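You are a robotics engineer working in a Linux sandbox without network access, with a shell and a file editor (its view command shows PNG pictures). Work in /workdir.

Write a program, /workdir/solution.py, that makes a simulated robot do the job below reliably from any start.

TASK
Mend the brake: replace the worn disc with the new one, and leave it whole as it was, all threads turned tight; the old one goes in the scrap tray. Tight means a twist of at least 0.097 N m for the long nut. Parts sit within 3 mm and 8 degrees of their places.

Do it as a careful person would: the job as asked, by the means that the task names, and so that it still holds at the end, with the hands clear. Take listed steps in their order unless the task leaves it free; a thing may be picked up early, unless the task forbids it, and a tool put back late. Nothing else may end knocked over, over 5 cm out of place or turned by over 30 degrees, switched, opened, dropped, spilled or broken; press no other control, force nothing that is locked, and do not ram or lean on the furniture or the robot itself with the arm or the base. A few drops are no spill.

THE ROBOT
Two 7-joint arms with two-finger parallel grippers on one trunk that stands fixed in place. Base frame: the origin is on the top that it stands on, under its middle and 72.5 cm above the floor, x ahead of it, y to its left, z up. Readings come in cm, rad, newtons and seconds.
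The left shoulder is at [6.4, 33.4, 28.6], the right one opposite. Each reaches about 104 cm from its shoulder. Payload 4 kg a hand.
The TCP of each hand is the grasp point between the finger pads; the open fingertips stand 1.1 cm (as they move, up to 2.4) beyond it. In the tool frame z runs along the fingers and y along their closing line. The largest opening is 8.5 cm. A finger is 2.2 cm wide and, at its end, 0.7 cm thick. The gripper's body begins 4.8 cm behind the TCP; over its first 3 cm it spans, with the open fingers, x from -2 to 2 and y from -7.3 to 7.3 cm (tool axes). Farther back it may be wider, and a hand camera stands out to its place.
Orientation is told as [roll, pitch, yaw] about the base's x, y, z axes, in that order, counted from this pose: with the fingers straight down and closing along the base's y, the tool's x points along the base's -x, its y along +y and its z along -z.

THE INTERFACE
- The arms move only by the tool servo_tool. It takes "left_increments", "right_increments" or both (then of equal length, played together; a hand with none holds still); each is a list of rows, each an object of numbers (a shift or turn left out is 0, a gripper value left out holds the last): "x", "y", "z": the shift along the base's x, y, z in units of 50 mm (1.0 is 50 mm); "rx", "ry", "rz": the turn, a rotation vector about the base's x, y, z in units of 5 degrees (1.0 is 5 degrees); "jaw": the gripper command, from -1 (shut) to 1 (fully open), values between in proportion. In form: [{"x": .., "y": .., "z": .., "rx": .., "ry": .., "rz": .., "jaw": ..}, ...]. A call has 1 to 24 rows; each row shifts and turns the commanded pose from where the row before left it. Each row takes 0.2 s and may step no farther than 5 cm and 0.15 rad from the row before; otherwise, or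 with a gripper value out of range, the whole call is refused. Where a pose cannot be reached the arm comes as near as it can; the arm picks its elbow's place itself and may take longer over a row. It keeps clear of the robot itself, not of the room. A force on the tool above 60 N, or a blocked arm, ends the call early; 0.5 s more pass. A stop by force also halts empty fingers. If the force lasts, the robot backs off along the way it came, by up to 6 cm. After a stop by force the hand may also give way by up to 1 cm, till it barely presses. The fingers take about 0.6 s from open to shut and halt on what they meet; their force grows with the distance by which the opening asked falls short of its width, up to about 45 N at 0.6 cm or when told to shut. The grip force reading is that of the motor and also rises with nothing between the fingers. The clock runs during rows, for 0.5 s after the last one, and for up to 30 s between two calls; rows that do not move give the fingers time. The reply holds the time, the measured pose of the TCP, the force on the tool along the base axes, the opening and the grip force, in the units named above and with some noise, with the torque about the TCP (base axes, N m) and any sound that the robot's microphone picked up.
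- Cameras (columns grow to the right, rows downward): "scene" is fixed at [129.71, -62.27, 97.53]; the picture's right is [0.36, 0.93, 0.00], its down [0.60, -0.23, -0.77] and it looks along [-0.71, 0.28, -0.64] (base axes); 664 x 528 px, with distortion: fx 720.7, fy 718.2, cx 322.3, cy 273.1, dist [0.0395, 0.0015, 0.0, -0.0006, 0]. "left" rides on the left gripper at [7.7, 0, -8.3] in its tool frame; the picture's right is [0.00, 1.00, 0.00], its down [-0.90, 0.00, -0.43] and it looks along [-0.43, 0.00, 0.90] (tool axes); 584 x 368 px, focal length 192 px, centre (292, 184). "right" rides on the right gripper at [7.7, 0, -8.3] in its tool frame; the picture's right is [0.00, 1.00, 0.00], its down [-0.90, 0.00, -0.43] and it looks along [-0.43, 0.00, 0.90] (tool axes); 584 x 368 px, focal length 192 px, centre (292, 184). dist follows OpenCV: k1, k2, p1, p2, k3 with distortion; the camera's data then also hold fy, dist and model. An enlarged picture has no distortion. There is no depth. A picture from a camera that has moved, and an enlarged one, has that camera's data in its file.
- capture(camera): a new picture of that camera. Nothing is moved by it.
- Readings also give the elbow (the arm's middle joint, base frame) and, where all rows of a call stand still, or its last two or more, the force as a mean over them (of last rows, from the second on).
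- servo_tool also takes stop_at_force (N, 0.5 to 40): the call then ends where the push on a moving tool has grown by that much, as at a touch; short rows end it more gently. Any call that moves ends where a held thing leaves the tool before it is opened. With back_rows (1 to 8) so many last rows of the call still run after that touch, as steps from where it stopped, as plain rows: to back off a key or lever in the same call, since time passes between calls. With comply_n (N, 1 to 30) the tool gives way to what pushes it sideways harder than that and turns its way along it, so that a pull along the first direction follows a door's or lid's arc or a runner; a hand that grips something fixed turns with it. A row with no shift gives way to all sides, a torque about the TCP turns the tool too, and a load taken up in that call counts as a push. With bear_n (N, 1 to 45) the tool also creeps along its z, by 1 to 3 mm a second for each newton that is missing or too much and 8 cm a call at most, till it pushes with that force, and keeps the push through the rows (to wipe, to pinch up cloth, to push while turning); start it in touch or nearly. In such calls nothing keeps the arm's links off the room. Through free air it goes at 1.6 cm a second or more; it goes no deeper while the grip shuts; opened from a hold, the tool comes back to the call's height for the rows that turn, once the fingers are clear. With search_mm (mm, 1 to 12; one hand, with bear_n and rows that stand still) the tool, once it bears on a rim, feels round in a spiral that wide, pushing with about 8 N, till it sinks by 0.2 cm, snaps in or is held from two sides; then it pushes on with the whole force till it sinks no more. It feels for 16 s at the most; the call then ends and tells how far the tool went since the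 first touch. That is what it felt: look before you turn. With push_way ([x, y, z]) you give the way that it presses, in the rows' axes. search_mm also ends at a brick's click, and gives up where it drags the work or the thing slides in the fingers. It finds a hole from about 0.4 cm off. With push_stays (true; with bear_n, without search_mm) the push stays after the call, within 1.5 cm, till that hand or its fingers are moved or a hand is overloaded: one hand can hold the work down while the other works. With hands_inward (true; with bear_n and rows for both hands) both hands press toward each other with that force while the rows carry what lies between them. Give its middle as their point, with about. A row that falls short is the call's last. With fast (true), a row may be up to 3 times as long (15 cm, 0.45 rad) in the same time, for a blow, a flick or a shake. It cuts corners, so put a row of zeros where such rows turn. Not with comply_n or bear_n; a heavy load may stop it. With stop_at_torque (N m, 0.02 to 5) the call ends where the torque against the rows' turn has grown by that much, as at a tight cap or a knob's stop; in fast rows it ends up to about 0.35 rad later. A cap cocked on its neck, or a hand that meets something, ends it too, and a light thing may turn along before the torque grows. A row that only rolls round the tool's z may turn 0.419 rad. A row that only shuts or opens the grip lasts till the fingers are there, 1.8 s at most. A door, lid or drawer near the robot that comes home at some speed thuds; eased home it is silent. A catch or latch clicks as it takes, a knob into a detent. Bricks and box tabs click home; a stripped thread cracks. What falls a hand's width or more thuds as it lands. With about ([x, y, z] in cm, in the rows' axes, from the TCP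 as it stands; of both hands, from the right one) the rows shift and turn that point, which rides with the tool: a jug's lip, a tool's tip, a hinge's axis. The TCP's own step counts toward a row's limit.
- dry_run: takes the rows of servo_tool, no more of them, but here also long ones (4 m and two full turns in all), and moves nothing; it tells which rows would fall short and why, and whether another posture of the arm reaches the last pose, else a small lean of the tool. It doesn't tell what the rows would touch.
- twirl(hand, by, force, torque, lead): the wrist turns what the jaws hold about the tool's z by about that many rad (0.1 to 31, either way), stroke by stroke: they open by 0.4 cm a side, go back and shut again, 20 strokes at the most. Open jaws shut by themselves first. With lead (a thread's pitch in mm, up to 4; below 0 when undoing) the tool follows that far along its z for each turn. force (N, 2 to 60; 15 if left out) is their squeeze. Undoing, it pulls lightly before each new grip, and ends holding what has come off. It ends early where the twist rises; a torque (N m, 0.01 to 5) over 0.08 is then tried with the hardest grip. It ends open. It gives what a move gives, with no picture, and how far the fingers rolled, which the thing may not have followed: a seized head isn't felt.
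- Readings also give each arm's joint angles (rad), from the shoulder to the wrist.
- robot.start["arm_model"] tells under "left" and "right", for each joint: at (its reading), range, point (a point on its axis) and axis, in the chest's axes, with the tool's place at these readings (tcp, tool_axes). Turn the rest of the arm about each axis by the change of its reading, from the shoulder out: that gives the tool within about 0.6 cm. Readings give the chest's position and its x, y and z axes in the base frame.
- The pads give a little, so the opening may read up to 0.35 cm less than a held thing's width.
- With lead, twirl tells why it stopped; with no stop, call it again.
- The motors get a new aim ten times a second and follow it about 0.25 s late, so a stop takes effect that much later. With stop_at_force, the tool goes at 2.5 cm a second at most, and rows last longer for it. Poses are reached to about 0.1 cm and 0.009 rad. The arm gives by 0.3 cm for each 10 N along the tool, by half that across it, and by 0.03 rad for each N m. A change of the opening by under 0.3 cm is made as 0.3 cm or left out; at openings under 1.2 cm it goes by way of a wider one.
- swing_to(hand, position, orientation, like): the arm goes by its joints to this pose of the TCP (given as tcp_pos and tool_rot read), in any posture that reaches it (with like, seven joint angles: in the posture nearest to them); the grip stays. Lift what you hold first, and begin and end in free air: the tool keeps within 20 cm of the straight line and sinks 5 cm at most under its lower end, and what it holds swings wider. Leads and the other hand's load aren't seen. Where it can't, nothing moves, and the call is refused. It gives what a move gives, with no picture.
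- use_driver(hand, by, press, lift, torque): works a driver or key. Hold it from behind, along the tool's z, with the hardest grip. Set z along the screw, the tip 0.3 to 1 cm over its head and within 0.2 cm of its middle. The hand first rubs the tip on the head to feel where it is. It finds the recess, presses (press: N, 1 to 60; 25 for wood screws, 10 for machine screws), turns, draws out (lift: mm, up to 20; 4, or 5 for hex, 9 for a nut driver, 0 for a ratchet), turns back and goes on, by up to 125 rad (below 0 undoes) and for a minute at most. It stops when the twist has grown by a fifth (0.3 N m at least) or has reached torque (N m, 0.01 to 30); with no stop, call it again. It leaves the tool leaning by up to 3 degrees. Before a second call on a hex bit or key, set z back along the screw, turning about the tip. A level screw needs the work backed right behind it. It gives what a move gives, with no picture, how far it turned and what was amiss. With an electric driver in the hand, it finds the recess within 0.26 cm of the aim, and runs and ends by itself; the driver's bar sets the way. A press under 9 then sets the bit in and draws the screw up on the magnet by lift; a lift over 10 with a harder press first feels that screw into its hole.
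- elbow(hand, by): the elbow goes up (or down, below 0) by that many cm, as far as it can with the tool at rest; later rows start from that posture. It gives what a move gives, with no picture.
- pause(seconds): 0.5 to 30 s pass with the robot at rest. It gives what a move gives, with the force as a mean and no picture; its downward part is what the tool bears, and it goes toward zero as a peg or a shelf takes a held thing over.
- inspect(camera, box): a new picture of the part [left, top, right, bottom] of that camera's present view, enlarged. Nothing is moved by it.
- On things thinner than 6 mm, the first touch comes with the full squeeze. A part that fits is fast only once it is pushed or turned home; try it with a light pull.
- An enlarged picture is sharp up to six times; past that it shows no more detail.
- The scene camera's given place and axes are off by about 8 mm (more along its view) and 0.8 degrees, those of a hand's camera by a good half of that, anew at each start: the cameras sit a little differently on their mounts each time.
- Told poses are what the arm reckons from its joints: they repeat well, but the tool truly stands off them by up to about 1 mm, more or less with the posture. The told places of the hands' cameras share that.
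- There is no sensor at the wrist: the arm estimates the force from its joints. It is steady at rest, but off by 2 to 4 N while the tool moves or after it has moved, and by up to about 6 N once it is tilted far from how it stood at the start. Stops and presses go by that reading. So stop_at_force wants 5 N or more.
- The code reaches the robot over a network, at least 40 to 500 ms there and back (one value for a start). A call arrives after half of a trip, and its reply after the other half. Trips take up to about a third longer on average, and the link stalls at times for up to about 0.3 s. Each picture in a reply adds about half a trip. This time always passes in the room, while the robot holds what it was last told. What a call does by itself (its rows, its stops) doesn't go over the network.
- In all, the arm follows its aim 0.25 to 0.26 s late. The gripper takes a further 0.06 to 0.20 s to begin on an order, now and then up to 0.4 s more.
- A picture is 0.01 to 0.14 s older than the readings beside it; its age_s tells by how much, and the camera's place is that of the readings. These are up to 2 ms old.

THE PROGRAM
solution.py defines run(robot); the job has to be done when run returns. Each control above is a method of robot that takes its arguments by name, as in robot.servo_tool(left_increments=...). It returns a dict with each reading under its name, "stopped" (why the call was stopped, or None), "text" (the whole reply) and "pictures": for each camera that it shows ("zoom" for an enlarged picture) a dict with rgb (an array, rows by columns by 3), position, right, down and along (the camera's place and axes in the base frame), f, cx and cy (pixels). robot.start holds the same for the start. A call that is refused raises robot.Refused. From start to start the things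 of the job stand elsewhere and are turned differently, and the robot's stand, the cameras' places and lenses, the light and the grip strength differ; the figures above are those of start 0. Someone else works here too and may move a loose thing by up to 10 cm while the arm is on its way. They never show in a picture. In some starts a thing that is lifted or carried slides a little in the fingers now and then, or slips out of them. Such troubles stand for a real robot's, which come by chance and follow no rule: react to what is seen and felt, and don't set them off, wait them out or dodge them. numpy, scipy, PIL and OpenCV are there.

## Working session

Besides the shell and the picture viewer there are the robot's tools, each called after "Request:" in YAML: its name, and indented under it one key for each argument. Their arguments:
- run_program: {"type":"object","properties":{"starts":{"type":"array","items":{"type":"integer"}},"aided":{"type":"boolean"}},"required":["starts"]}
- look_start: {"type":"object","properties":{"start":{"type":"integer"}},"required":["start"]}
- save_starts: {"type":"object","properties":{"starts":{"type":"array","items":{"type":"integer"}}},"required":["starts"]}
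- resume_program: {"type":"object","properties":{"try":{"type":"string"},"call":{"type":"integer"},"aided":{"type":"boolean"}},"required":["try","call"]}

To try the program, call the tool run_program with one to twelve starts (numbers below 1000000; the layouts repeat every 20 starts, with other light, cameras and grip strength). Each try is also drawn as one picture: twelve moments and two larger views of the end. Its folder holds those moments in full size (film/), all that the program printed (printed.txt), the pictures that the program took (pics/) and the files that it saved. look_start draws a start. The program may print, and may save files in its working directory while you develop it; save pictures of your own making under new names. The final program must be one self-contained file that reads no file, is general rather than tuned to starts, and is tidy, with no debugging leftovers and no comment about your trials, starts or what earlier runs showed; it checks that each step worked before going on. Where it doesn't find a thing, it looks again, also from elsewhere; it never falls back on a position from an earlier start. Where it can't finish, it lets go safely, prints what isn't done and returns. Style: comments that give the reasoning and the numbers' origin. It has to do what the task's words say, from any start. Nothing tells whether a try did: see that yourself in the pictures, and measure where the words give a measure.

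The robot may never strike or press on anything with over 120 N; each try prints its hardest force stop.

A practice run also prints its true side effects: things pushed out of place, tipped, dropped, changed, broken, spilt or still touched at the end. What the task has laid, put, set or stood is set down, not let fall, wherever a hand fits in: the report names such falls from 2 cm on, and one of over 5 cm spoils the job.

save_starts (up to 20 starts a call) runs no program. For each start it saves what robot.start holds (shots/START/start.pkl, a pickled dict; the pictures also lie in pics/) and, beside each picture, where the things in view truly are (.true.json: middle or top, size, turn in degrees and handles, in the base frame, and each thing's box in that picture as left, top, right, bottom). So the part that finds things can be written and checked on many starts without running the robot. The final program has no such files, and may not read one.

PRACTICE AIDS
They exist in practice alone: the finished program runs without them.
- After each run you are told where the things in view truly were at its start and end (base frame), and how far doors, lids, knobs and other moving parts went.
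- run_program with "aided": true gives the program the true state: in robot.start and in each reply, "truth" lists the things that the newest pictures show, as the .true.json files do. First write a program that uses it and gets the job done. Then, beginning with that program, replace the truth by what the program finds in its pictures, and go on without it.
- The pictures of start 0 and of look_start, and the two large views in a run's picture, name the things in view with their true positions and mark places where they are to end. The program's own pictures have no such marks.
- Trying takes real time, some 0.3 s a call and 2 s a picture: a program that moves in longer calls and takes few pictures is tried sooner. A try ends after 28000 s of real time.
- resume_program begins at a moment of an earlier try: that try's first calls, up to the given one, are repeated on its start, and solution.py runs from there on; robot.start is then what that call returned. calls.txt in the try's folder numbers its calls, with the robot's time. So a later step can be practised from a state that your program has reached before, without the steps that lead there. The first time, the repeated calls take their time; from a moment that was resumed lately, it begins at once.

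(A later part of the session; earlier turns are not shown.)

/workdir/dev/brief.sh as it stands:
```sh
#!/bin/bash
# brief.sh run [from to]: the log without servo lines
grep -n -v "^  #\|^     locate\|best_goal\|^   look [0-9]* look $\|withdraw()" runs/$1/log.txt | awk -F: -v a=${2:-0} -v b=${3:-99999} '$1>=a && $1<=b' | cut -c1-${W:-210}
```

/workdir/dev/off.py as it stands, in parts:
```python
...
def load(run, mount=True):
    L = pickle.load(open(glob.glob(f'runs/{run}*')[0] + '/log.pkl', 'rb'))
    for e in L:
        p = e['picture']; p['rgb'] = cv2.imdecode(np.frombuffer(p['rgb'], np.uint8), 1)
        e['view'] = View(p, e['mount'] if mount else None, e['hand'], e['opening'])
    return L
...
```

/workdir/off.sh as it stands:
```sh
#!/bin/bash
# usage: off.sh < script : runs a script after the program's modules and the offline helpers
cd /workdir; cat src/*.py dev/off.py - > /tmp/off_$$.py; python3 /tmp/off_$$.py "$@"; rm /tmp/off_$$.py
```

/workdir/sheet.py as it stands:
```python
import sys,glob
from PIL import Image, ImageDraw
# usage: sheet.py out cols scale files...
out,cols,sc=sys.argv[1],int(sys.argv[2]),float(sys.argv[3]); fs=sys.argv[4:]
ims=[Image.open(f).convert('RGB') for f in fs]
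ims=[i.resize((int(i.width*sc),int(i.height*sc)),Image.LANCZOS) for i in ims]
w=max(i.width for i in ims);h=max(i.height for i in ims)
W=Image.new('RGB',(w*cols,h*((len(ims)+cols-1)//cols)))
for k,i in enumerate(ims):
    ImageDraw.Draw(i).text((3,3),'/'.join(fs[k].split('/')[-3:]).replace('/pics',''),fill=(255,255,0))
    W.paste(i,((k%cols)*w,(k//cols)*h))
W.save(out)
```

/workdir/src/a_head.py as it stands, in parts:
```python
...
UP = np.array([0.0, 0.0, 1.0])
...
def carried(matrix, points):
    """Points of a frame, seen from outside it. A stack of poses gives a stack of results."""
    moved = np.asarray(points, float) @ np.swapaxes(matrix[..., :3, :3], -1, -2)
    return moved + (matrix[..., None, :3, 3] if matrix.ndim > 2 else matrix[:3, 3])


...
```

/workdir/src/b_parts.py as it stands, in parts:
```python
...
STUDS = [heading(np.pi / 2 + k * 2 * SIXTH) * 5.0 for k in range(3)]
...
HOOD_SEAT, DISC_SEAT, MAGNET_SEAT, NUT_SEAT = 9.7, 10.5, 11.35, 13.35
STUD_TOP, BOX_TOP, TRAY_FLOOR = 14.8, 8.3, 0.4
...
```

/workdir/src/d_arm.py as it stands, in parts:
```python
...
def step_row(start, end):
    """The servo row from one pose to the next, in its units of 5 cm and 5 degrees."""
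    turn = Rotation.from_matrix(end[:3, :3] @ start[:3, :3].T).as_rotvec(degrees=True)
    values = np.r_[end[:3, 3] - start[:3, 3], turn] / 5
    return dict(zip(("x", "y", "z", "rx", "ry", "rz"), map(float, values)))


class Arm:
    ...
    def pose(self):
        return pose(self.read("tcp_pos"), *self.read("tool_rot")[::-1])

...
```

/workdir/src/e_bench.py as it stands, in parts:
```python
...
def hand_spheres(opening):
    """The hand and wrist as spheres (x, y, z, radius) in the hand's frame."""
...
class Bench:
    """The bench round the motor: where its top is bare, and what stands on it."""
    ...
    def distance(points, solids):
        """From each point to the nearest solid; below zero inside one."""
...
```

Request:
run_program:
  starts: [2000,2005,2008,2017,309,310,312,313,314,316,318,319]
  aided: true

```text
start 2000: the program ran to its end; ended at 1475 s after 230 calls; force stops 0; side effects: none; picture: runs/036_start2000/film.png
truly, at the start (base frame, cm): new disc middle [20.6, -31.5, 1.1], turned -94.0 degrees; brake hood middle [35.0, -18.0, 14.0], turned 0.0 degrees; scrap tray top [65.0, -18.7, 0.4], turned -8.0 degrees; leaflet middle [38.6, 8.5, 13.3], turned 10.0 degrees; scrap tray middle [65.0, -18.7, 1.8], turned -8.0 degrees
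truly, at the end (base frame, cm): brake hood middle [35.0, -18.0, 14.0], turned 0.0 degrees; worn disc middle [65.0, -18.8, 1.5], turned -23.0 degrees; scrap tray top [65.0, -18.7, 0.4], turned -8.0 degrees; leaflet middle [38.6, 8.5, 13.3], turned 10.0 degrees

start 2005: the program ran to its end; ended at 1450 s after 237 calls; force stops 0; side effects: none; picture: runs/036_start2005/film.png
truly, at the start (base frame, cm): new disc middle [34.4, -28.5, 1.1], turned 52.0 degrees; brake hood middle [55.0, -18.0, 14.0], turned 0.0 degrees; scrap tray top [88.9, -16.0, 0.4], turned 7.0 degrees; leaflet middle [60.0, 17.5, 13.3], turned 13.0 degrees
truly, at the end (base frame, cm): new disc middle [55.0, -18.0, 11.6], turned 60.0 degrees; brake hood middle [55.0, -18.0, 14.0], turned 1.0 degrees; worn disc middle [86.7, -16.3, 1.5], turned -22.0 degrees; scrap tray top [88.9, -16.0, 0.4], turned 7.0 degrees; leaflet middle [60.0, 17.5, 13.3], turned 13.0 degrees

start 2008: the program ran to its end; ended at 1546 s after 275 calls; force stops 0; side effects: none; picture: runs/036_start2008/film.png
truly, at the start (base frame, cm): new disc middle [22.0, -29.5, 1.1], turned 73.0 degrees; brake hood middle [45.0, -18.0, 14.0], turned 0.0 degrees; scrap tray top [72.0, -16.4, 0.4], turned 12.0 degrees; leaflet middle [41.6, 4.8, 13.3], turned -3.0 degrees
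truly, at the end (base frame, cm): new disc middle [45.0, -18.0, 11.6], turned 58.0 degrees; brake hood middle [45.0, -18.0, 14.0], turned 0.0 degrees; worn disc middle [72.0, -16.3, 1.5], turned -17.0 degrees; scrap tray top [72.0, -16.4, 0.4], turned 12.0 degrees; leaflet middle [41.6, 4.8, 13.3], turned -3.0 degrees
Trying again: the long nut 2 slipped out of the fingers.
Trying again: the new disc slipped out of the fingers.

start 2017: the program ran to its end; ended at 1628 s after 329 calls; force stops 0; side effects: none; picture: runs/036_start2017/film.png
truly, at the start (base frame, cm): new disc middle [27.0, -11.0, 1.1], turned 166.0 degrees; brake hood middle [18.0, 5.0, 14.0], turned 90.0 degrees; scrap tray top [22.0, 24.3, 0.4], turned 91.0 degrees; scrap tray middle [22.0, 24.3, 1.8], turned 91.0 degrees
truly, at the end (base frame, cm): new disc middle [18.0, 5.0, 11.6], turned -148.0 degrees; brake hood middle [18.0, 5.0, 14.0], turned 90.0 degrees; worn disc middle [22.0, 24.3, 1.5], turned 101.0 degrees; scrap tray top [22.0, 24.3, 0.4], turned 91.0 degrees; scrap tray middle [22.0, 24.3, 1.8], turned 91.0 degrees
Trying again: the long nut 1 slipped out of the fingers.

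start 309: the program ran to its end; ended at 1477 s after 237 calls; force stops 0; side effects: none; picture: runs/036_start309/film.png
truly, at the start (base frame, cm): new disc middle [24.0, -14.0, 1.1], turned -177.0 degrees; brake hood middle [55.0, -18.0, 14.0], turned 0.0 degrees; scrap tray top [83.0, -20.4, 0.4], turned 38.0 degrees; leaflet middle [38.8, 16.0, 13.3], turned 11.0 degrees
truly, at the end (base frame, cm): new disc middle [55.0, -18.1, 11.6], turned -179.0 degrees; brake hood middle [55.0, -18.0, 14.0], turned 1.0 degrees; worn disc middle [83.0, -20.3, 1.5], turned -22.0 degrees; scrap tray top [83.0, -20.4, 0.4], turned 38.0 degrees; leaflet middle [38.8, 16.0, 13.3], turned 11.0 degrees

start 310: the program ran to its end; ended at 1576 s after 260 calls; force stops 0; side effects: none; picture: runs/036_start310/film.png
truly, at the start (base frame, cm): new disc middle [35.1, -12.0, 1.1], turned 48.0 degrees; brake hood middle [55.0, -18.0, 14.0], turned 0.0 degrees; scrap tray top [83.8, -12.1, 0.4], turned 1.0 degrees; leaflet middle [36.4, 9.7, 13.3], turned 5.0 degrees
truly, at the end (base frame, cm): new disc middle [55.0, -18.0, 11.6], turned 55.0 degrees; brake hood middle [55.0, -18.0, 14.0], turned 1.0 degrees; worn disc middle [81.7, -12.1, 1.5], turned -28.0 degrees; scrap tray top [83.8, -12.1, 0.4], turned 1.0 degrees; leaflet middle [36.4, 9.7, 13.3], turned 5.0 degrees
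Trying again: the new disc is not where it was.
Trying again: the long nut 3 slipped out of the fingers.

start 312: the program ran to its end; ended at 1614 s after 263 calls; force stops 0; side effects: none; picture: runs/036_start312/film.png
truly, at the start (base frame, cm): new disc middle [24.1, -27.1, 1.1], turned -45.0 degrees; brake hood middle [45.0, -18.0, 14.0], turned 0.0 degrees; scrap tray top [74.5, -12.0, 0.4], turned -7.0 degrees; leaflet middle [33.7, 13.0, 13.3], turned -16.0 degrees
truly, at the end (base frame, cm): new disc middle [45.0, -18.0, 11.6], turned -124.0 degrees; brake hood middle [45.0, -18.0, 14.0], turned -3.0 degrees; worn disc middle [74.5, -12.0, 1.5], turned -7.0 degrees; scrap tray top [74.5, -12.0, 0.4], turned -7.0 degrees; leaflet middle [33.7, 13.0, 13.3], turned -16.0 degrees
Trying again: the long nut 2 slipped out of the fingers.
Trying again: the magnet slipped out of the fingers.
Trying again: the long nut 3 is not where it was.
Trying again: the hood does not go home.

start 313: the program ran to its end; ended at 1539 s after 249 calls; force stops 0; side effects: none; picture: runs/036_start313/film.png
truly, at the start (base frame, cm): new disc middle [30.6, -28.1, 1.1], turned -124.0 degrees; brake hood middle [55.0, -18.0, 14.0], turned 0.0 degrees; scrap tray top [79.1, -23.8, 0.4], turned 7.0 degrees; leaflet middle [47.9, 15.8, 13.3], turned -16.0 degrees
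truly, at the end (base frame, cm): new disc middle [55.0, -18.0, 11.6], turned -179.0 degrees; brake hood middle [55.0, -18.0, 14.0], turned 1.0 degrees; worn disc middle [77.0, -24.0, 1.5], turned -23.0 degrees; scrap tray top [79.1, -23.8, 0.4], turned 7.0 degrees; leaflet middle [47.9, 15.8, 13.3], turned -16.0 degrees; scrap tray middle [79.1, -23.8, 1.8], turned 7.0 degrees
Trying again: the new disc slipped out of the fingers.

start 314: the program ran to its end; ended at 1479 s after 243 calls; force stops 0; side effects: none; picture: runs/036_start314/film.png
truly, at the start (base frame, cm): new disc middle [20.1, -22.4, 1.1], turned 164.0 degrees; brake hood middle [45.0, -18.0, 14.0], turned 0.0 degrees; scrap tray top [65.4, -25.8, 0.4], turned -18.0 degrees; leaflet middle [29.7, 4.6, 13.3], turned -4.0 degrees; scrap tray middle [65.4, -25.8, 1.8], turned -18.0 degrees
truly, at the end (base frame, cm): brake hood middle [45.0, -18.0, 14.0], turned 1.0 degrees; worn disc middle [65.5, -25.7, 1.5], turned -18.0 degrees; scrap tray top [65.4, -25.8, 0.4], turned -18.0 degrees; leaflet middle [29.7, 4.6, 13.3], turned -4.0 degrees; scrap tray middle [65.4, -25.8, 1.8], turned -18.0 degrees

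start 316: the program ran to its end; ended at 1461 s after 232 calls; force stops 0; side effects: none; picture: runs/036_start316/film.png
truly, at the start (base frame, cm): new disc middle [37.9, -24.7, 1.1], turned 171.0 degrees; brake hood middle [55.0, -18.0, 14.0], turned 0.0 degrees; scrap tray top [77.0, -20.9, 0.4], turned 9.0 degrees; leaflet middle [55.0, 10.0, 13.3], turned 19.0 degrees
truly, at the end (base frame, cm): new disc middle [55.0, -18.0, 11.6], turned -123.0 degrees; brake hood middle [55.0, -18.0, 14.0], turned 0.0 degrees; worn disc middle [77.0, -20.9, 1.5], turned -21.0 degrees; scrap tray top [77.0, -20.9, 0.4], turned 9.0 degrees; leaflet middle [55.0, 10.0, 13.3], turned 19.0 degrees; scrap tray middle [77.0, -20.9, 1.8], turned 9.0 degrees

start 318: the program ran to its end; ended at 1463 s after 232 calls; force stops 0; side effects: none; picture: runs/036_start318/film.png
truly, at the start (base frame, cm): new disc middle [34.7, -20.5, 1.1], turned 36.0 degrees; brake hood middle [55.0, -18.0, 14.0], turned 0.0 degrees; scrap tray top [84.7, -15.7, 0.4], turned 36.0 degrees; leaflet middle [48.2, 7.2, 13.3], turned 8.0 degrees
truly, at the end (base frame, cm): new disc middle [55.0, -18.0, 11.6], turned 63.0 degrees; brake hood middle [55.0, -18.0, 14.0], turned 2.0 degrees; worn disc middle [82.8, -16.9, 1.5], turned -25.0 degrees; scrap tray top [84.7, -15.7, 0.4], turned 36.0 degrees; leaflet middle [48.2, 7.2, 13.3], turned 8.0 degrees

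start 319: the program ran to its end; ended at 1504 s after 236 calls; force stops 0; side effects: none; picture: runs/036_start319/film.png
truly, at the start (base frame, cm): new disc middle [22.9, -21.8, 1.1], turned 56.0 degrees; brake hood middle [45.0, -18.0, 14.0], turned 0.0 degrees; scrap tray top [77.0, -11.6, 0.4], turned -6.0 degrees; leaflet middle [35.3, 7.6, 13.3], turned 19.0 degrees
truly, at the end (base frame, cm): new disc middle [45.0, -18.0, 11.6], turned 118.0 degrees; brake hood middle [45.0, -18.0, 14.0], turned 0.0 degrees; worn disc middle [77.0, -11.7, 1.5], turned -6.0 degrees; scrap tray top [77.0, -11.6, 0.4], turned -6.0 degrees; leaflet middle [35.3, 7.6, 13.3], turned 19.0 degrees
```

```bash
cd /workdir; cat src/a_head.py src/b_parts.py src/c_vision.py > solution.py; sed -n '1,22p' src/d_arm.py >> solution.py; cat >> solution.py <<'E'

def run(robot):
    r = robot.start
    print(r['text'])
    P = lambda r: pose(r['right_tcp_pos'], *r['right_tool_rot'][::-1])
    robot.inspect(camera='scene', box=[150, 150, 450, 390])
    for k in range(10):
        p = P(r)
        r = robot.servo_tool(right_increments=[step_row(p, p @ pose(UP * -0.5))], stop_at_force=8)
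        print(k, r['right_tcp_pos'], r['right_tool_rot'], r['right_ft_force'], r['right_torque'], r['right_elbow'], r['right_joint angles'], r['stopped'])
    robot.inspect(camera='scene', box=[150, 150, 450, 390])
E
python3 dev/verdict.py 036
```

```text
036_start2000 disc 0.0/-3 | magnet 0.1/0 | hood 0.0/0 | nuts 0.0 0.0 0.0 | worn 0.1 z1.5 | tight 3+0 search 1 rock 0 changed 2 
036_start2005 disc 0.0/0 | magnet 0.0/1 | hood 0.0/1 | nuts 0.0 0.0 0.0 | worn 2.2 z1.5 | tight 3+0 search 0 rock 0 changed 0 
036_start2008 disc 0.0/-2 | magnet 0.0/0 | hood 0.0/0 | nuts 0.1 0.1 4.4 | worn 0.1 z1.5 | tight 3+0 search 2 rock 0 changed 1 
      the long nut 2 slipped out of the fingers. the new disc slipped out of the fingers.
036_start2017 disc 0.0/2 | magnet 0.0/0 | hood 0.0/0 | nuts 0.1 0.0 0.1 | worn 0.0 z1.5 | tight 2+1 search 1 rock 0 changed 6 
      the long nut 1 slipped out of the fingers.
036_start309 disc 0.1/1 | magnet 0.0/1 | hood 0.0/1 | nuts 16.0 17.1 18.8 | worn 0.1 z1.5 | tight 3+0 search 0 rock 0 changed 0 
036_start310 disc 0.0/-5 | magnet 0.0/0 | hood 0.0/1 | nuts 0.1 0.1 0.1 | worn 2.1 z1.5 | tight 3+0 search 0 rock 0 changed 0 
      the new disc is not where it was. the long nut 3 slipped out of the fingers.
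036_start312 disc 0.0/-4 | magnet 0.1/0 | hood 0.0/-3 | nuts 0.1 0.1 0.0 | worn 0.0 z1.5 | tight 3+0 search 1 rock 0 changed 1 
      the long nut 2 slipped out of the fingers. the magnet slipped out of the fingers. the long nut 3 is not where it was. the hood does not go home.
036_start313 disc 0.0/1 | magnet 0.0/1 | hood 0.0/1 | nuts 0.1 0.1 4.4 | worn 2.1 z1.5 | tight 3+0 search 1 rock 0 changed 1 
      the new disc slipped out of the fingers.
036_start314 disc 0.0/0 | magnet 0.0/1 | hood 0.0/1 | nuts 0.0 0.0 0.0 | worn 0.1 z1.5 | tight 3+0 search 1 rock 0 changed 0 
036_start316 disc 0.0/-3 | magnet 0.1/0 | hood 0.0/0 | nuts 19.7 17.4 20.5 | worn 0.0 z1.5 | tight 3+0 search 0 rock 0 changed 1 
036_start318 disc 0.0/3 | magnet 0.0/1 | hood 0.0/2 | nuts 0.0 0.0 0.0 | worn 2.2 z1.5 | tight 3+0 search 1 rock 0 changed 6 
036_start319 disc 0.0/-2 | magnet 0.0/1 | hood 0.0/0 | nuts 17.8 24.4 21.0 | worn 0.1 z1.5 | tight 3+0 search 0 rock 0 changed 0 
```

Request:
resume_program:
  try: "035_start2000"
  call: 131

```text
start 2000: the program crashed; ended at 796 s after 0 calls; force stops 0; side effects: none; picture: runs/037_start2000/film.png
truly, at the start (base frame, cm): new disc middle [20.6, -31.5, 1.1], turned -94.0 degrees; brake hood middle [35.0, -18.0, 14.0], turned 0.0 degrees; scrap tray top [65.0, -18.7, 0.4], turned -8.0 degrees; leaflet middle [38.6, 8.5, 13.3], turned 10.0 degrees; scrap tray middle [65.0, -18.7, 1.8], turned -8.0 degrees
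truly, at the end (base frame, cm): new disc middle [20.6, -31.5, 1.1], turned -94.0 degrees; brake magnet middle [50.8, -28.3, 2.0], turned -30.0 degrees; long nut middle [50.1, -14.1, 1.0], turned 119.0 degrees; long nut middle [50.0, -20.0, 1.0], turned -179.0 degrees; long nut middle [58.1, -31.1, 1.0], turned -119.0 degrees; brake hood middle [35.1, -34.2, 4.3], turned 0.0 degrees; worn disc middle [65.0, -18.7, 1.5], turned -8.0 degrees; scrap tray top [65.0, -18.7, 0.4], turned -8.0 degrees; leaflet middle [38.6, 8.5, 13.3], turned 10.0 degrees; scrap tray middle [65.0, -18.7, 1.8], turned -8.0 degrees
Traceback (most recent call last):
  File "solution.py", line 814
    def run(robot):
    ^^^
IndentationError: expected an indented block after class definition on line 812
```

```bash
cd /workdir; sed -i '/^class Arm:/d' solution.py; python3 -m py_compile solution.py; rm -rf __pycache__; cat dev/verdict.py; W=250 dev/brief.sh 036_start313 | tail -32
```

```text
# verdict.py PREFIX: the true state at the end of aided tries, from their logs
import sys, glob, pickle, re, numpy as np
def wrap(a, p): return (a + p / 2) % p - p / 2
for d in sorted(glob.glob(f'runs/{sys.argv[1]}_start*')):
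    try: L = pickle.load(open(d + '/log.pkl', 'rb'))
    except Exception as e: print(d, e); continue
    log = open(d + '/log.txt').read(); printed = open(d + '/printed.txt').read().strip()
    first, last, nuts, nuts0 = {}, {}, [], []
    for e in L:
        T = [t for t in e['truth'] or [] if 'centre' in t]
        for t in T: first.setdefault(t['name'], t); last[t['name']] = t
        n = [t for t in T if t['name'] == 'long nut']
        if len(n) == 3: nuts = n; nuts0 = nuts0 or n
    out = []
    if last:
        ax = np.array(first['brake hood']['centre'][:2])
        for name, per, z in (('new disc', 60, 11.6), ('brake magnet', 360, 13.3), ('brake hood', 360, 14.0)):
            if name not in last: out.append(name + ' unseen'); continue
            t, t0 = last[name], first.get('worn disc' if name == 'new disc' else name)
            off = np.array(t['centre']) - [*t0['centre'][:2], z]
            turn = wrap(t['yaw'] - t0['yaw'], per)
            bad = np.linalg.norm(off) > 0.25 or abs(turn) > 6 or t['tilt'] > 2
            out.append(f"{name.split()[-1]} {np.linalg.norm(off):.1f}/{turn:.0f}" + (' BAD' if bad else ''))
        out.append('nuts ' + ' '.join(f"{min(np.linalg.norm(np.array(t['centre']) - u['centre']) for u in nuts0):.1f}" for t in nuts))
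        w = last.get('worn disc'); tr = last.get('scrap tray')
        if w and tr: out.append(f"worn {np.linalg.norm((np.array(w['centre']) - tr['centre'])[:2]):.1f} z{w['centre'][2]}")
    out.append(f"tight {len(re.findall('twirl<tighten.*torque asked', log))}+{len(re.findall('twirl<tighten.*slip, at', log))} search {log.count('search_mm')} rock {len(re.findall('press<seat.* n16', log))} changed {log.count('CHANGED')}")
    print(d[5:], ' | '.join(out), '\n      ' + printed.replace('\n', ' ').replace('Trying again: ', '')[:400] if printed else '')
326: take_off(long nut 2) -> None 
327: best_hold(long nut 2) -> ([68.02,-8.2,0.0]@[32.7,0.0,0.0],.,[0.0,0.0,3.25]@[180.0,0.0,0.0]) 
335: pick(long nut 2) -> True 
337:   look 53 check_grasp [('nut', (68.0, -8.3, 2.5), -151.0, 0)]
338: check_grasp long nut 2 0.93/0.93 fit [0.0,0.04,-3.04]@[-179.9,-0.2,0.5] was [-0.01,-0.0,-3.11]@[-179.9,-0.1,0.1] 
341:   look 54 check_grasp [('nut', (50.7, -20.6, 18.6), -177.0, 0)]
342: check_grasp long nut 2 0.99/0.99 fit [-0.05,0.05,-3.07]@[-179.9,-0.4,0.4] was [-0.01,0.0,-3.11]@[-179.9,-0.1,0.1] 
353:   look 55 look [('nut', (50.7, -20.5, 14.3), 159.0, 0)]
355: put_on(long nut 2) -> None 
356:STEP 11 fit the long nut 3
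357: take_off(long nut 3) -> None 
358: best_hold(long nut 3) -> ([37.0,-4.09,0.0]@[60.0,0.0,0.0],.,[0.0,0.0,3.25]@[180.0,0.0,0.0]) 
367: pick(long nut 3) -> True 
369:   look 57 check_grasp [('nut', (37.0, -4.1, 2.5), -119.0, 0)]
370: check_grasp long nut 3 0.89/0.89 fit [-0.01,0.09,-3.22]@[180.0,0.1,0.6] was [-0.01,-0.0,-3.26]@[180.0,0.2,0.3] 
373:   look 58 check_grasp [('nut', (59.3, -20.5, 18.8), -179.0, 0)]
374: check_grasp long nut 3 0.90/0.90 fit [-0.03,0.09,-3.25]@[180.0,-0.1,0.5] was [-0.01,0.0,-3.26]@[180.0,0.2,0.3] 
384:   look 59 look [('nut', (59.3, -20.5, 14.3), 160.0, 0)]
386: put_on(long nut 3) -> None 
387:STEP 12 fit the hood
388:STATE step 231
389: take_off(hood) -> None 
390: best_hold(hood) -> ([37.03,-16.25,0.0]@[15.1,0.0,0.0],.,[0.0,0.0,9.4]@[-165.0,0.0,0.0]) 
397: pick(hood) -> True 
399:   look 61 check_grasp [('hood', (37.0, -16.3, 5.7), 15.0, 0)]
400: check_grasp hood 0.92/0.93 fit [0.05,0.04,-9.44]@[165.0,0.3,0.1] was [0.01,-0.0,-9.42]@[165.0,0.1,0.1] 
403:   look 62 check_grasp [('hood', (55.0, -18.0, 23.5), 0.0, 0)]
404: check_grasp hood 0.86/0.86 fit [0.01,-0.01,-9.43]@[165.0,0.2,0.1] was [0.01,0.0,-9.42]@[165.0,0.1,0.1] 
413:   look 63 look [('hood', (55.0, -18.0, 14.0), 1.0, 0)]
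415: put_on(hood) -> None 
416:STATE finish 248
419:cpu 34.460775767
```

Request:
resume_program:
  try: "035_start2000"
  call: 131

```text
start 2000: the program ran to its end; ended at 806 s after 12 calls; force stops 0; side effects: none; picture: runs/038_start2000/film.png
truly, at the start (base frame, cm): new disc middle [20.6, -31.5, 1.1], turned -94.0 degrees; brake hood middle [35.0, -18.0, 14.0], turned 0.0 degrees; scrap tray top [65.0, -18.7, 0.4], turned -8.0 degrees; leaflet middle [38.6, 8.5, 13.3], turned 10.0 degrees; scrap tray middle [65.0, -18.7, 1.8], turned -8.0 degrees
truly, at the end (base frame, cm): new disc middle [15.6, -31.1, 1.1], turned -91.0 degrees; brake magnet middle [50.8, -28.3, 2.0], turned -30.0 degrees; long nut middle [50.1, -14.1, 1.0], turned 119.0 degrees; long nut middle [50.0, -20.0, 1.0], turned -179.0 degrees; long nut middle [58.1, -31.1, 1.0], turned -119.0 degrees; brake hood middle [35.1, -34.2, 4.3], turned 0.0 degrees; worn disc middle [65.0, -18.7, 1.5], turned -8.0 degrees; scrap tray top [65.0, -18.7, 0.4], turned -8.0 degrees; leaflet middle [38.6, 8.5, 13.3], turned 10.0 degrees; scrap tray middle [65.0, -18.7, 1.8], turned -8.0 degrees
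ch as was asked; the commanded pose now lies on the row's line, as far along as the tool got
2 [22.28, -30.82, 5.7] [-0.007, -0.504, -2.679] [2.8, -0.7, 4.5] [0.49, -0.3, -0.24] [31.7, -35.9, 61.79] [-0.087, 0.67, -0.499, 2.295, 0.452, 0.824, -0.342] None
3 [22.08, -30.86, 5.52] [-0.009, -0.501, -2.681] [-0.1, 0.6, -1.6] [0.09, 0.13, 0.09] [31.81, -35.91, 61.69] [-0.087, 0.67, -0.496, 2.304, 0.456, 0.808, -0.346] stopped in row 1 (right hand): the force on the tool changed by as much as was asked; the commanded pose now lies on the row's line, as far along as the tool got
4 [22.1, -30.83, 5.58] [-0.007, -0.503, -2.681] [0.2, 0.5, 1.4] [0.2, -0.24, 0.03] [31.7, -35.79, 61.79] [-0.084, 0.67, -0.494, 2.302, 0.454, 0.812, -0.346] stopped in row 1 (right hand): the force on the tool changed by as much as was asked; the commanded pose now lies on the row's line, as far along as the tool got
5 [22.01, -30.85, 5.42] [-0.001, -0.497, -2.686] [-0.1, 0.2, 2.6] [0.25, -0.3, 0.05] [31.7, -35.61, 61.81] [-0.079, 0.668, -0.489, 2.311, 0.459, 0.798, -0.356] stopped in row 1 (right hand): the force on the tool changed by as much as was asked; the commanded pose now lies on the row's line, as far along as the tool got
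6 [22.05, -30.89, 5.46] [-0.005, -0.501, -2.682] [0.7, 2.3, 0.3] [0.07, 0.05, 0.11] [31.8, -35.7, 61.79] [-0.08, 0.67, -0.489, 2.307, 0.457, 0.803, -0.349] stopped in row 1 (right hand): the force on the tool changed by as much as was asked; the commanded pose now lies on the row's line, as far along as the tool got
7 [22.12, -30.85, 5.57] [-0.004, -0.503, -2.683] [3.6, -2.4, 0.8] [0.55, 0.21, -0.31] [31.7, -35.6, 61.8] [-0.079, 0.668, -0.489, 2.304, 0.454, 0.81, -0.347] stopped in row 1 (right hand): the force on the tool changed by as much as was asked; the commanded pose now lies on the row's line, as far along as the tool got
8 [22.08, -30.85, 5.43] [-0.005, -0.499, -2.686] [0.8, 0.1, 2.2] [0.27, -0.08, -0.11] [31.7, -35.7, 61.8] [-0.08, 0.668, -0.487, 2.306, 0.454, 0.803, -0.347] stopped in row 1 (right hand): the force on the tool changed by as much as was asked; the commanded pose now lies on the row's line, as far along as the tool got
9 [22.05, -30.9, 5.39] [-0.004, -0.499, -2.686] [-0.9, 1.2, 3.4] [0.24, -0.39, 0.09] [31.79, -35.62, 61.81] [-0.079, 0.67, -0.483, 2.307, 0.456, 0.801, -0.349] stopped in row 1 (right hand): the force on the tool changed by as much as was asked; the commanded pose now lies on the row's line, as far along as the tool got
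```

```bash
cd /workdir; head -c 1800 runs/038_start2000/printed.txt; ls runs/038_start2000/pics | tail; python3 sheet.py pics/a.png 2 1 $(ls runs/038_start2000/pics/*zoom.png | tail -2)
```

```text
time: 796.0
left_tcp_pos: [45.41, 26.02, 45.99]
left_tool_rot: [-0.003, 0.004, 2.965]
left_ft_force: [-0.3, -0.3, -0.7]
left_torque: [-0.02, -0.19, -0.1]
left_opening: 8.51
left_grip_force: 0.1
left_joint angles: [0.202, 0.223, 0.038, 1.114, -0.007, 1.803, 0.012]
left_elbow: [15.21, 31.69, 69.61]
right_tcp_pos: [22.4, -30.65, 6.17]
right_tool_rot: [-0.003, -0.52, -2.679]
right_ft_force: [2.2, 0.4, -2.0]
right_torque: [0.11, 0.44, -0.05]
right_opening: 5.02
right_grip_force: 0.0
right_joint angles: [-0.082, 0.668, -0.508, 2.276, 0.44, 0.859, -0.34]
right_elbow: [31.69, -35.69, 61.8]
right joints allow a turn about the tool's z of: [5.061, -4.538]
chest position: [0.02, 0.01, 28.6]
chest axes: [[1.0, 0.0, 0.0], [0.0, 1.0, 0.0], [0.0, 0.0, 1.0]]
0 [22.46, -30.62, 6.09] [-0.003, -0.511, -2.681] [1.1, 2.7, -1.6] [-0.07, 0.13, 0.21] [31.6, -35.81, 61.89] [-0.086, 0.667, -0.506, 2.279, 0.442, 0.848, -0.339] stopped in row 1 (right hand): the force on the tool changed by as much as was asked; the commanded pose now lies on the row's line, as far along as the tool got
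1 [22.36, -30.7, 5.95] [-0.005, -0.513, -2.681] [2.3, 2.1, 0.1] [-0.01, 0.23, 0.06] [31.7, -35.79, 61.8] [-0.084, 0.668, -0.503, 2.285, 0.443, 0.843, -0.34] stopped in row 1 (right hand): the force on the tool changed by as much as was asked; the commanded pose now lies on the row's line, as far along as the tool got
2 [22.28, -30.82, 5.7] [-0.007, -0.504, -2.679] [2.8, -0.7, 4.5] [0.49, -0.3, -0.24] [31.7, -35.9, 61.79] [-0.087, 0.67, -0.499, 2.295, 0.452, 0.824, -0.342] None
3 [22.08, -30.86, 5.52] [-0.009, -0.501, -2.681] [-0.1, 0.6, -1.6] [0.09, 0.13, 0.09] [31.81, -35.91, 61.69] [-0.087, 0.67, -0.496, 2.304, 0.456, 0.808, -0.346] stopped in row 1 (right hand): the force on the tool changed by as much as was as156_zoom.json
156_zoom.png
167_zoom.json
167_zoom.png
```

View /workdir/pics/a.png

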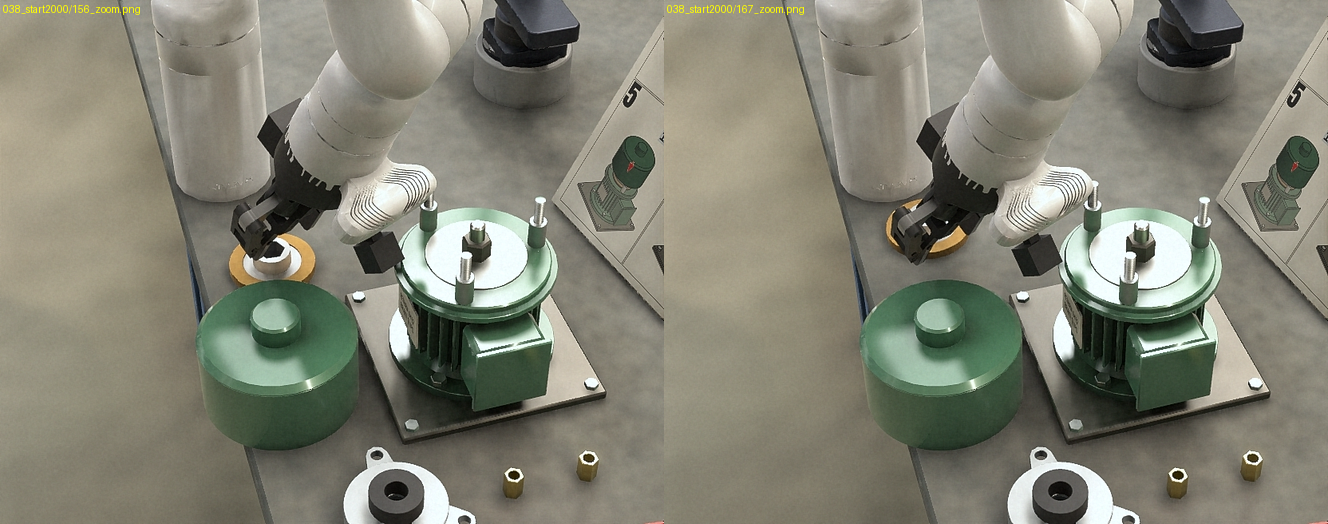

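```bash
cd /workdir; ./off.sh <<'E'
plate = pose((35,-18,0))
solids = [(plate,0,0,6.6,DISC_SEAT)] + [(pose(carried(plate,s)),0,0,0.45,STUD_TOP) for s in STUDS]
hood = [(pose((35.1,-34.2,0)),0,0,6.25,6.8),(pose((35.1,-34.2,0)),0,0,1.85,8.6)]
S = hand_spheres(5.0)
for nm, h in (('131', pose([22.4,-30.65,6.17],-2.679,-0.52,0)), ('end', pose([22.05,-30.9,5.39],-2.686,-0.499,0))):
  for d in (2, 0,-1,-2,-3):
    hh = h @ pose(UP*d)
    p = carried(hh, S[:,:3])
    a = Bench.distance(p, solids[:1]) - S[:,3]; b = Bench.distance(p, solids[1:]) - S[:,3]; c = Bench.distance(p, hood) - S[:,3]
    print(nm, d, 'motor', a.min().round(2), S[a.argmin()], 'stud', b.min().round(2), S[b.argmin()], 'hood', c.min().round(2), S[c.argmin()], 'cam', carried(hh,(-7.7,0,8.3)))
print(json.load(open('runs/038_start2000/pics/156_zoom.json')))
E
```

```text
131 2 motor -1.37 [-7.9  0.   8.5  2.6] stud 2.34 [-7.9  0.   8.5  2.6] hood 2.79 [-7.9  0.   8.5  2.6] cam [ 32.96  -25.384  11.283]
131 0 motor -1.04 [-7.9  0.   8.5  2.6] stud 1.15 [-5.5 -2.2 16.5  3. ] hood 1.3 [-7.9  0.   8.5  2.6] cam [ 32.071 -25.827   9.547]
131 -1 motor -0.68 [-7.9  0.   8.5  2.6] stud 0.48 [-5.5 -2.2 16.5  3. ] hood 0.68 [-7.9  0.   8.5  2.6] cam [ 31.626 -26.049   8.679]
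131 -2 motor -0.3 [-7.9  0.   8.5  2.6] stud 0.0 [-5.5 -2.2 16.5  3. ] hood 0.22 [-7.9  0.   8.5  2.6] cam [ 31.181 -26.271   7.811]
131 -3 motor 0.09 [-7.9  0.   8.5  2.6] stud -0.2 [-5.5 -2.2 16.5  3. ] hood 0.01 [-7.9  0.   8.5  2.6] cam [ 30.737 -26.493   6.943]
end 2 motor -1.21 [-7.9  0.   8.5  2.6] stud 2.26 [-5.5 -2.2 16.5  3. ] hood 2.21 [-7.9  0.   8.5  2.6] cam [ 32.548 -25.756  10.749]
end 0 motor -0.58 [-7.9  0.   8.5  2.6] stud 0.81 [-5.5 -2.2 16.5  3. ] hood 0.77 [-7.9  0.   8.5  2.6] cam [ 31.688 -26.178   8.993]
end -1 motor -0.22 [-7.9  0.   8.5  2.6] stud 0.29 [-5.5 -2.2 16.5  3. ] hood 0.23 [-7.9  0.   8.5  2.6] cam [ 31.259 -26.388   8.115]
end -2 motor 0.14 [-7.9  0.   8.5  2.6] stud 0.02 [-5.5 -2.2 16.5  3. ] hood -0.09 [-7.9  0.   8.5  2.6] cam [ 30.829 -26.599   7.237]
end -3 motor 0.52 [-7.9  0.   8.5  2.6] stud 0.05 [-5.5 -2.2 16.5  3. ] hood -0.12 [-7.9  0.   8.5  2.6] cam [ 30.399 -26.809   6.359]
{'position': [105.28, -45.97, 77.68], 'right': [0.2835, 0.959, 0.0], 'down': [0.6508, -0.1923, -0.7345], 'along': [-0.7044, 0.2082, -0.6786], 'f': 1302.0, 'cx': 379.9, 'cy': 268.5, 'age_s': 0.094}
```

```bash
cd /workdir; cat dev/plan20.py; time ./off.sh < dev/plan20.py
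```

```text
ims=[]
for s in range(20):
    t=time.process_time()
    job, over, T = scene(s); b=job.bench; arm=job.arm
    out=[]; extra=[]
    plate_yaw=yaw_of(b.plate)
    job.magnet.mount(pose(b.motor+UP*MAGNET_SEAT, plate_yaw)); b.studs=list(carried(job.magnet.pose, STUDS))
    for n,st in zip(job.nuts,b.studs): n.mount(at_height(pose(st,plate_yaw),NUT_SEAT))
    for part in (job.hood,*job.nuts,job.magnet):
        goals = Goals(part.pose, lean=part.seat_lean) if part.shape is NUT else b.places(arm, part, 0.0)
        hold=b.best_hold(arm,part,goals)
        if hold is None: out.append(part.name+' NOHOLD'); continue
        _,arm.grip,hold=hold
        arm.holding,arm.lie,arm.grasp=part,part.lie,np.linalg.inv(hold); part.mounted=False
        target=b.best_goal(arm,b.places(arm,part,0.0))
        if target is None: out.append(part.name+' NOPLACE'); continue
        arm.aim=at_height(part.pose,16.2)@hold; arm.reply=dict(arm.reply); arm.reply[arm.side+'_opening']=arm.grip.width
        arm.reply[arm.side+'_joint angles']=arm.postures(arm.aim)[0]
        R=np.array(b.route(arm,shifted(target,UP*5)@hold,2.5)); zs=(R@arm.grasp)[:,2,3]
        extra+=[(p,0.3) for p in place_of(R@arm.grasp)*[1,1,0]]
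        out.append(f"z{zs.max():.0f}{'' if arm.postures(R)[1].all() else '!!'}")
        part.pose=target; arm.holding=None
        extra.append((place_of(target),part.shape.radius))
        out.append(f"{place_of(target)[:2].round().astype(int).tolist()} p{np.degrees(lean_of(hold)):.0f}")
    job.worn.mount(pose(b.motor+UP*DISC_SEAT)); h=b.best_hold(arm,job.worn,job.tray_places())
    out.append('| scrap '+('NO' if h is None else f'{np.degrees(lean_of(h[2])):.0f}')); job.worn.pose=None; job.new.seat=job.worn.seat
    ims.append(map_image(job,over,extra))
    for part in (job.new,job.magnet,*job.nuts,job.hood):
        ways=6 if part.shape.period==SIXTH else 1
        h=b.best_hold(arm,part,Goals([turned(part.seat,k*SIXTH) for k in range(ways)],lean=part.seat_lean))
        out.append('NO' if h is None else f'{np.degrees(lean_of(h[2])):.0f}'); part.pose=part.seat
    print(s, b.motor[:2], ' '.join(out), f'{time.process_time()-t:.1f}s',flush=True)
sheet([ims[k] for k in (0,2,6,7,8,11,15,17)],4)
0 [ 35. -18.] z19 [67, -4] p0 z17 [49, -8] p0 z17 [50, -23] p0 z17 [52, -13] p0 z18 [50, -32] p0 | scrap 0 30 0 0 0 0 0 3.1s
1 [ 55. -18.] z19 [38, -7] p0 z17 [70, -13] p0 z17 [70, -22] p0 z17 [72, -18] p0 z18 [23, -4] p0 | scrap 20 0 0 0 0 0 0 3.1s
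2 [ 45. -18.] z19 [63, -6] p0 z17 [49, -4] p0 z17 [60, -20] p0 z17 [58, -25] p0 z18 [27, -22] p10 | scrap 0 0 10 0 0 0 0 3.0s
3 [ 45. -18.] z19 [61, 3] p0 z17 [33, -5] p0 z17 [31, -12] p0 z17 [62, -25] p0 z18 [22, -9] p0 | scrap 0 20 0 0 0 0 0 3.2s
4 [ 45. -18.] z19 [62, -5] p0 z17 [60, -23] p0 z17 [49, -4] p0 z17 [64, -20] p0 z18 [28, -14] p0 | scrap 5 25 0 0 0 0 0 3.3s
5 [ 55. -18.] z19 [37, -15] p0 z17 [55, -4] p0 z17 [61, -5] p0 z17 [70, -23] p0 z18 [30, -1] p0 | scrap 25 15 0 0 0 0 0 3.4s
6 [ 35. -18.] z19 [52, -8] p0 z17 [51, -26] p0 z17 [64, -10] p0 z17 [47, -27] p0 z18 [65, -1] p0 | scrap 0 30 0 0 0 0 0 3.2s
7 [ 35. -18.] z19 [52, -17] p0 z18 [60, -8] p0 z17 [65, -15] p0 z17 [64, -10] p0 z18 [65, 0] p0 | scrap 0 10 0 0 0 0 0 3.3s
8 [ 45. -18.] z19 [28, -15] p0 z17 [61, -26] p0 z17 [57, -27] p0 z17 [59, -20] p0 z18 [72, -33] p0 | scrap 0 25 0 0 0 0 0 3.2s
9 [ 55. -18.] z19 [37, -10] p0 z17 [55, -4] p0 z17 [47, -2] p0 z17 [68, -8] p0 z18 [63, 0] p0 | scrap 15 10 0 0 0 0 0 3.3s
10 [ 55. -18.] z19 [37, -25] p0 z17 [63, -5] p0 z18 [68, -10] p0 z17 [72, -24] p0 z18 [70, 2] p5 | scrap 15 0 5 0 0 0 0 3.2s
11 [ 13. -15.] z19 [28, -2] p0 z18 [25, -23] p0 z17 [22, -27] p0 z17 [28, -19] p0 z18 [18, -46] p25 | scrap 10 0 20 0 0 0 0 3.0s
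12 [ 45. -18.] z19 [63, -27] p0 z17 [59, -9] p0 z17 [32, -6] p0 z17 [58, -4] p0 z18 [27, -14] p0 | scrap 5 20 0 0 0 0 0 3.3s
13 [ 55. -18.] z19 [37, -16] p0 z17 [47, -4] p0 z17 [41, -5] p0 z17 [68, -8] p0 z18 [31, -2] p0 | scrap 5 10 0 0 0 0 0 3.2s
14 [ 45. -18.] z19 [64, -6] p0 z17 [69, -15] p0 z17 [31, -14] p0 z17 [33, -24] p0 z18 [63, 9] p5 | scrap 0 25 5 0 0 0 0 3.3s
15 [ 18. -15.] z19 [25, 1] p0 z18 [29, -28] p0 z17 [30, -21] p0 z17 [24, -28] p0 z18 [33, 24] p0 | scrap 15 10 0 0 0 0 0 3.0s
16 [ 55. -18.] z19 [30, -14] p0 z17 [68, -10] p0 z18 [66, -5] p0 z17 [70, -6] p0 z18 [19, -3] p0 | scrap 5 0 0 0 0 0 0 3.2s
17 [18.  5.] z19 [14, -13] p10 z17 [30, -3] p0 z17 [30, 12] p0 z17 [33, 3] p0 z18 [30, -24] p5 | scrap 0 5 5 0 0 0 10 3.2s
18 [ 55. -18.] z19 [72, -27] p0 z17 [69, -11] p0 z17 [38, -12] p0 z17 [40, -26] p0 z18 [23, -15] p10 | scrap 15 0 10 0 0 0 0 3.4s
19 [ 45. -18.] z19 [63, -26] p0 z17 [61, -2] p0 z18 [53, -5] p0 z17 [65, -3] p0 z18 [61, -11] p0 | scrap 10 15 0 0 0 0 0 3.3s
real	1m5.972s
user	1m2.596s
sys	0m2.953s
```

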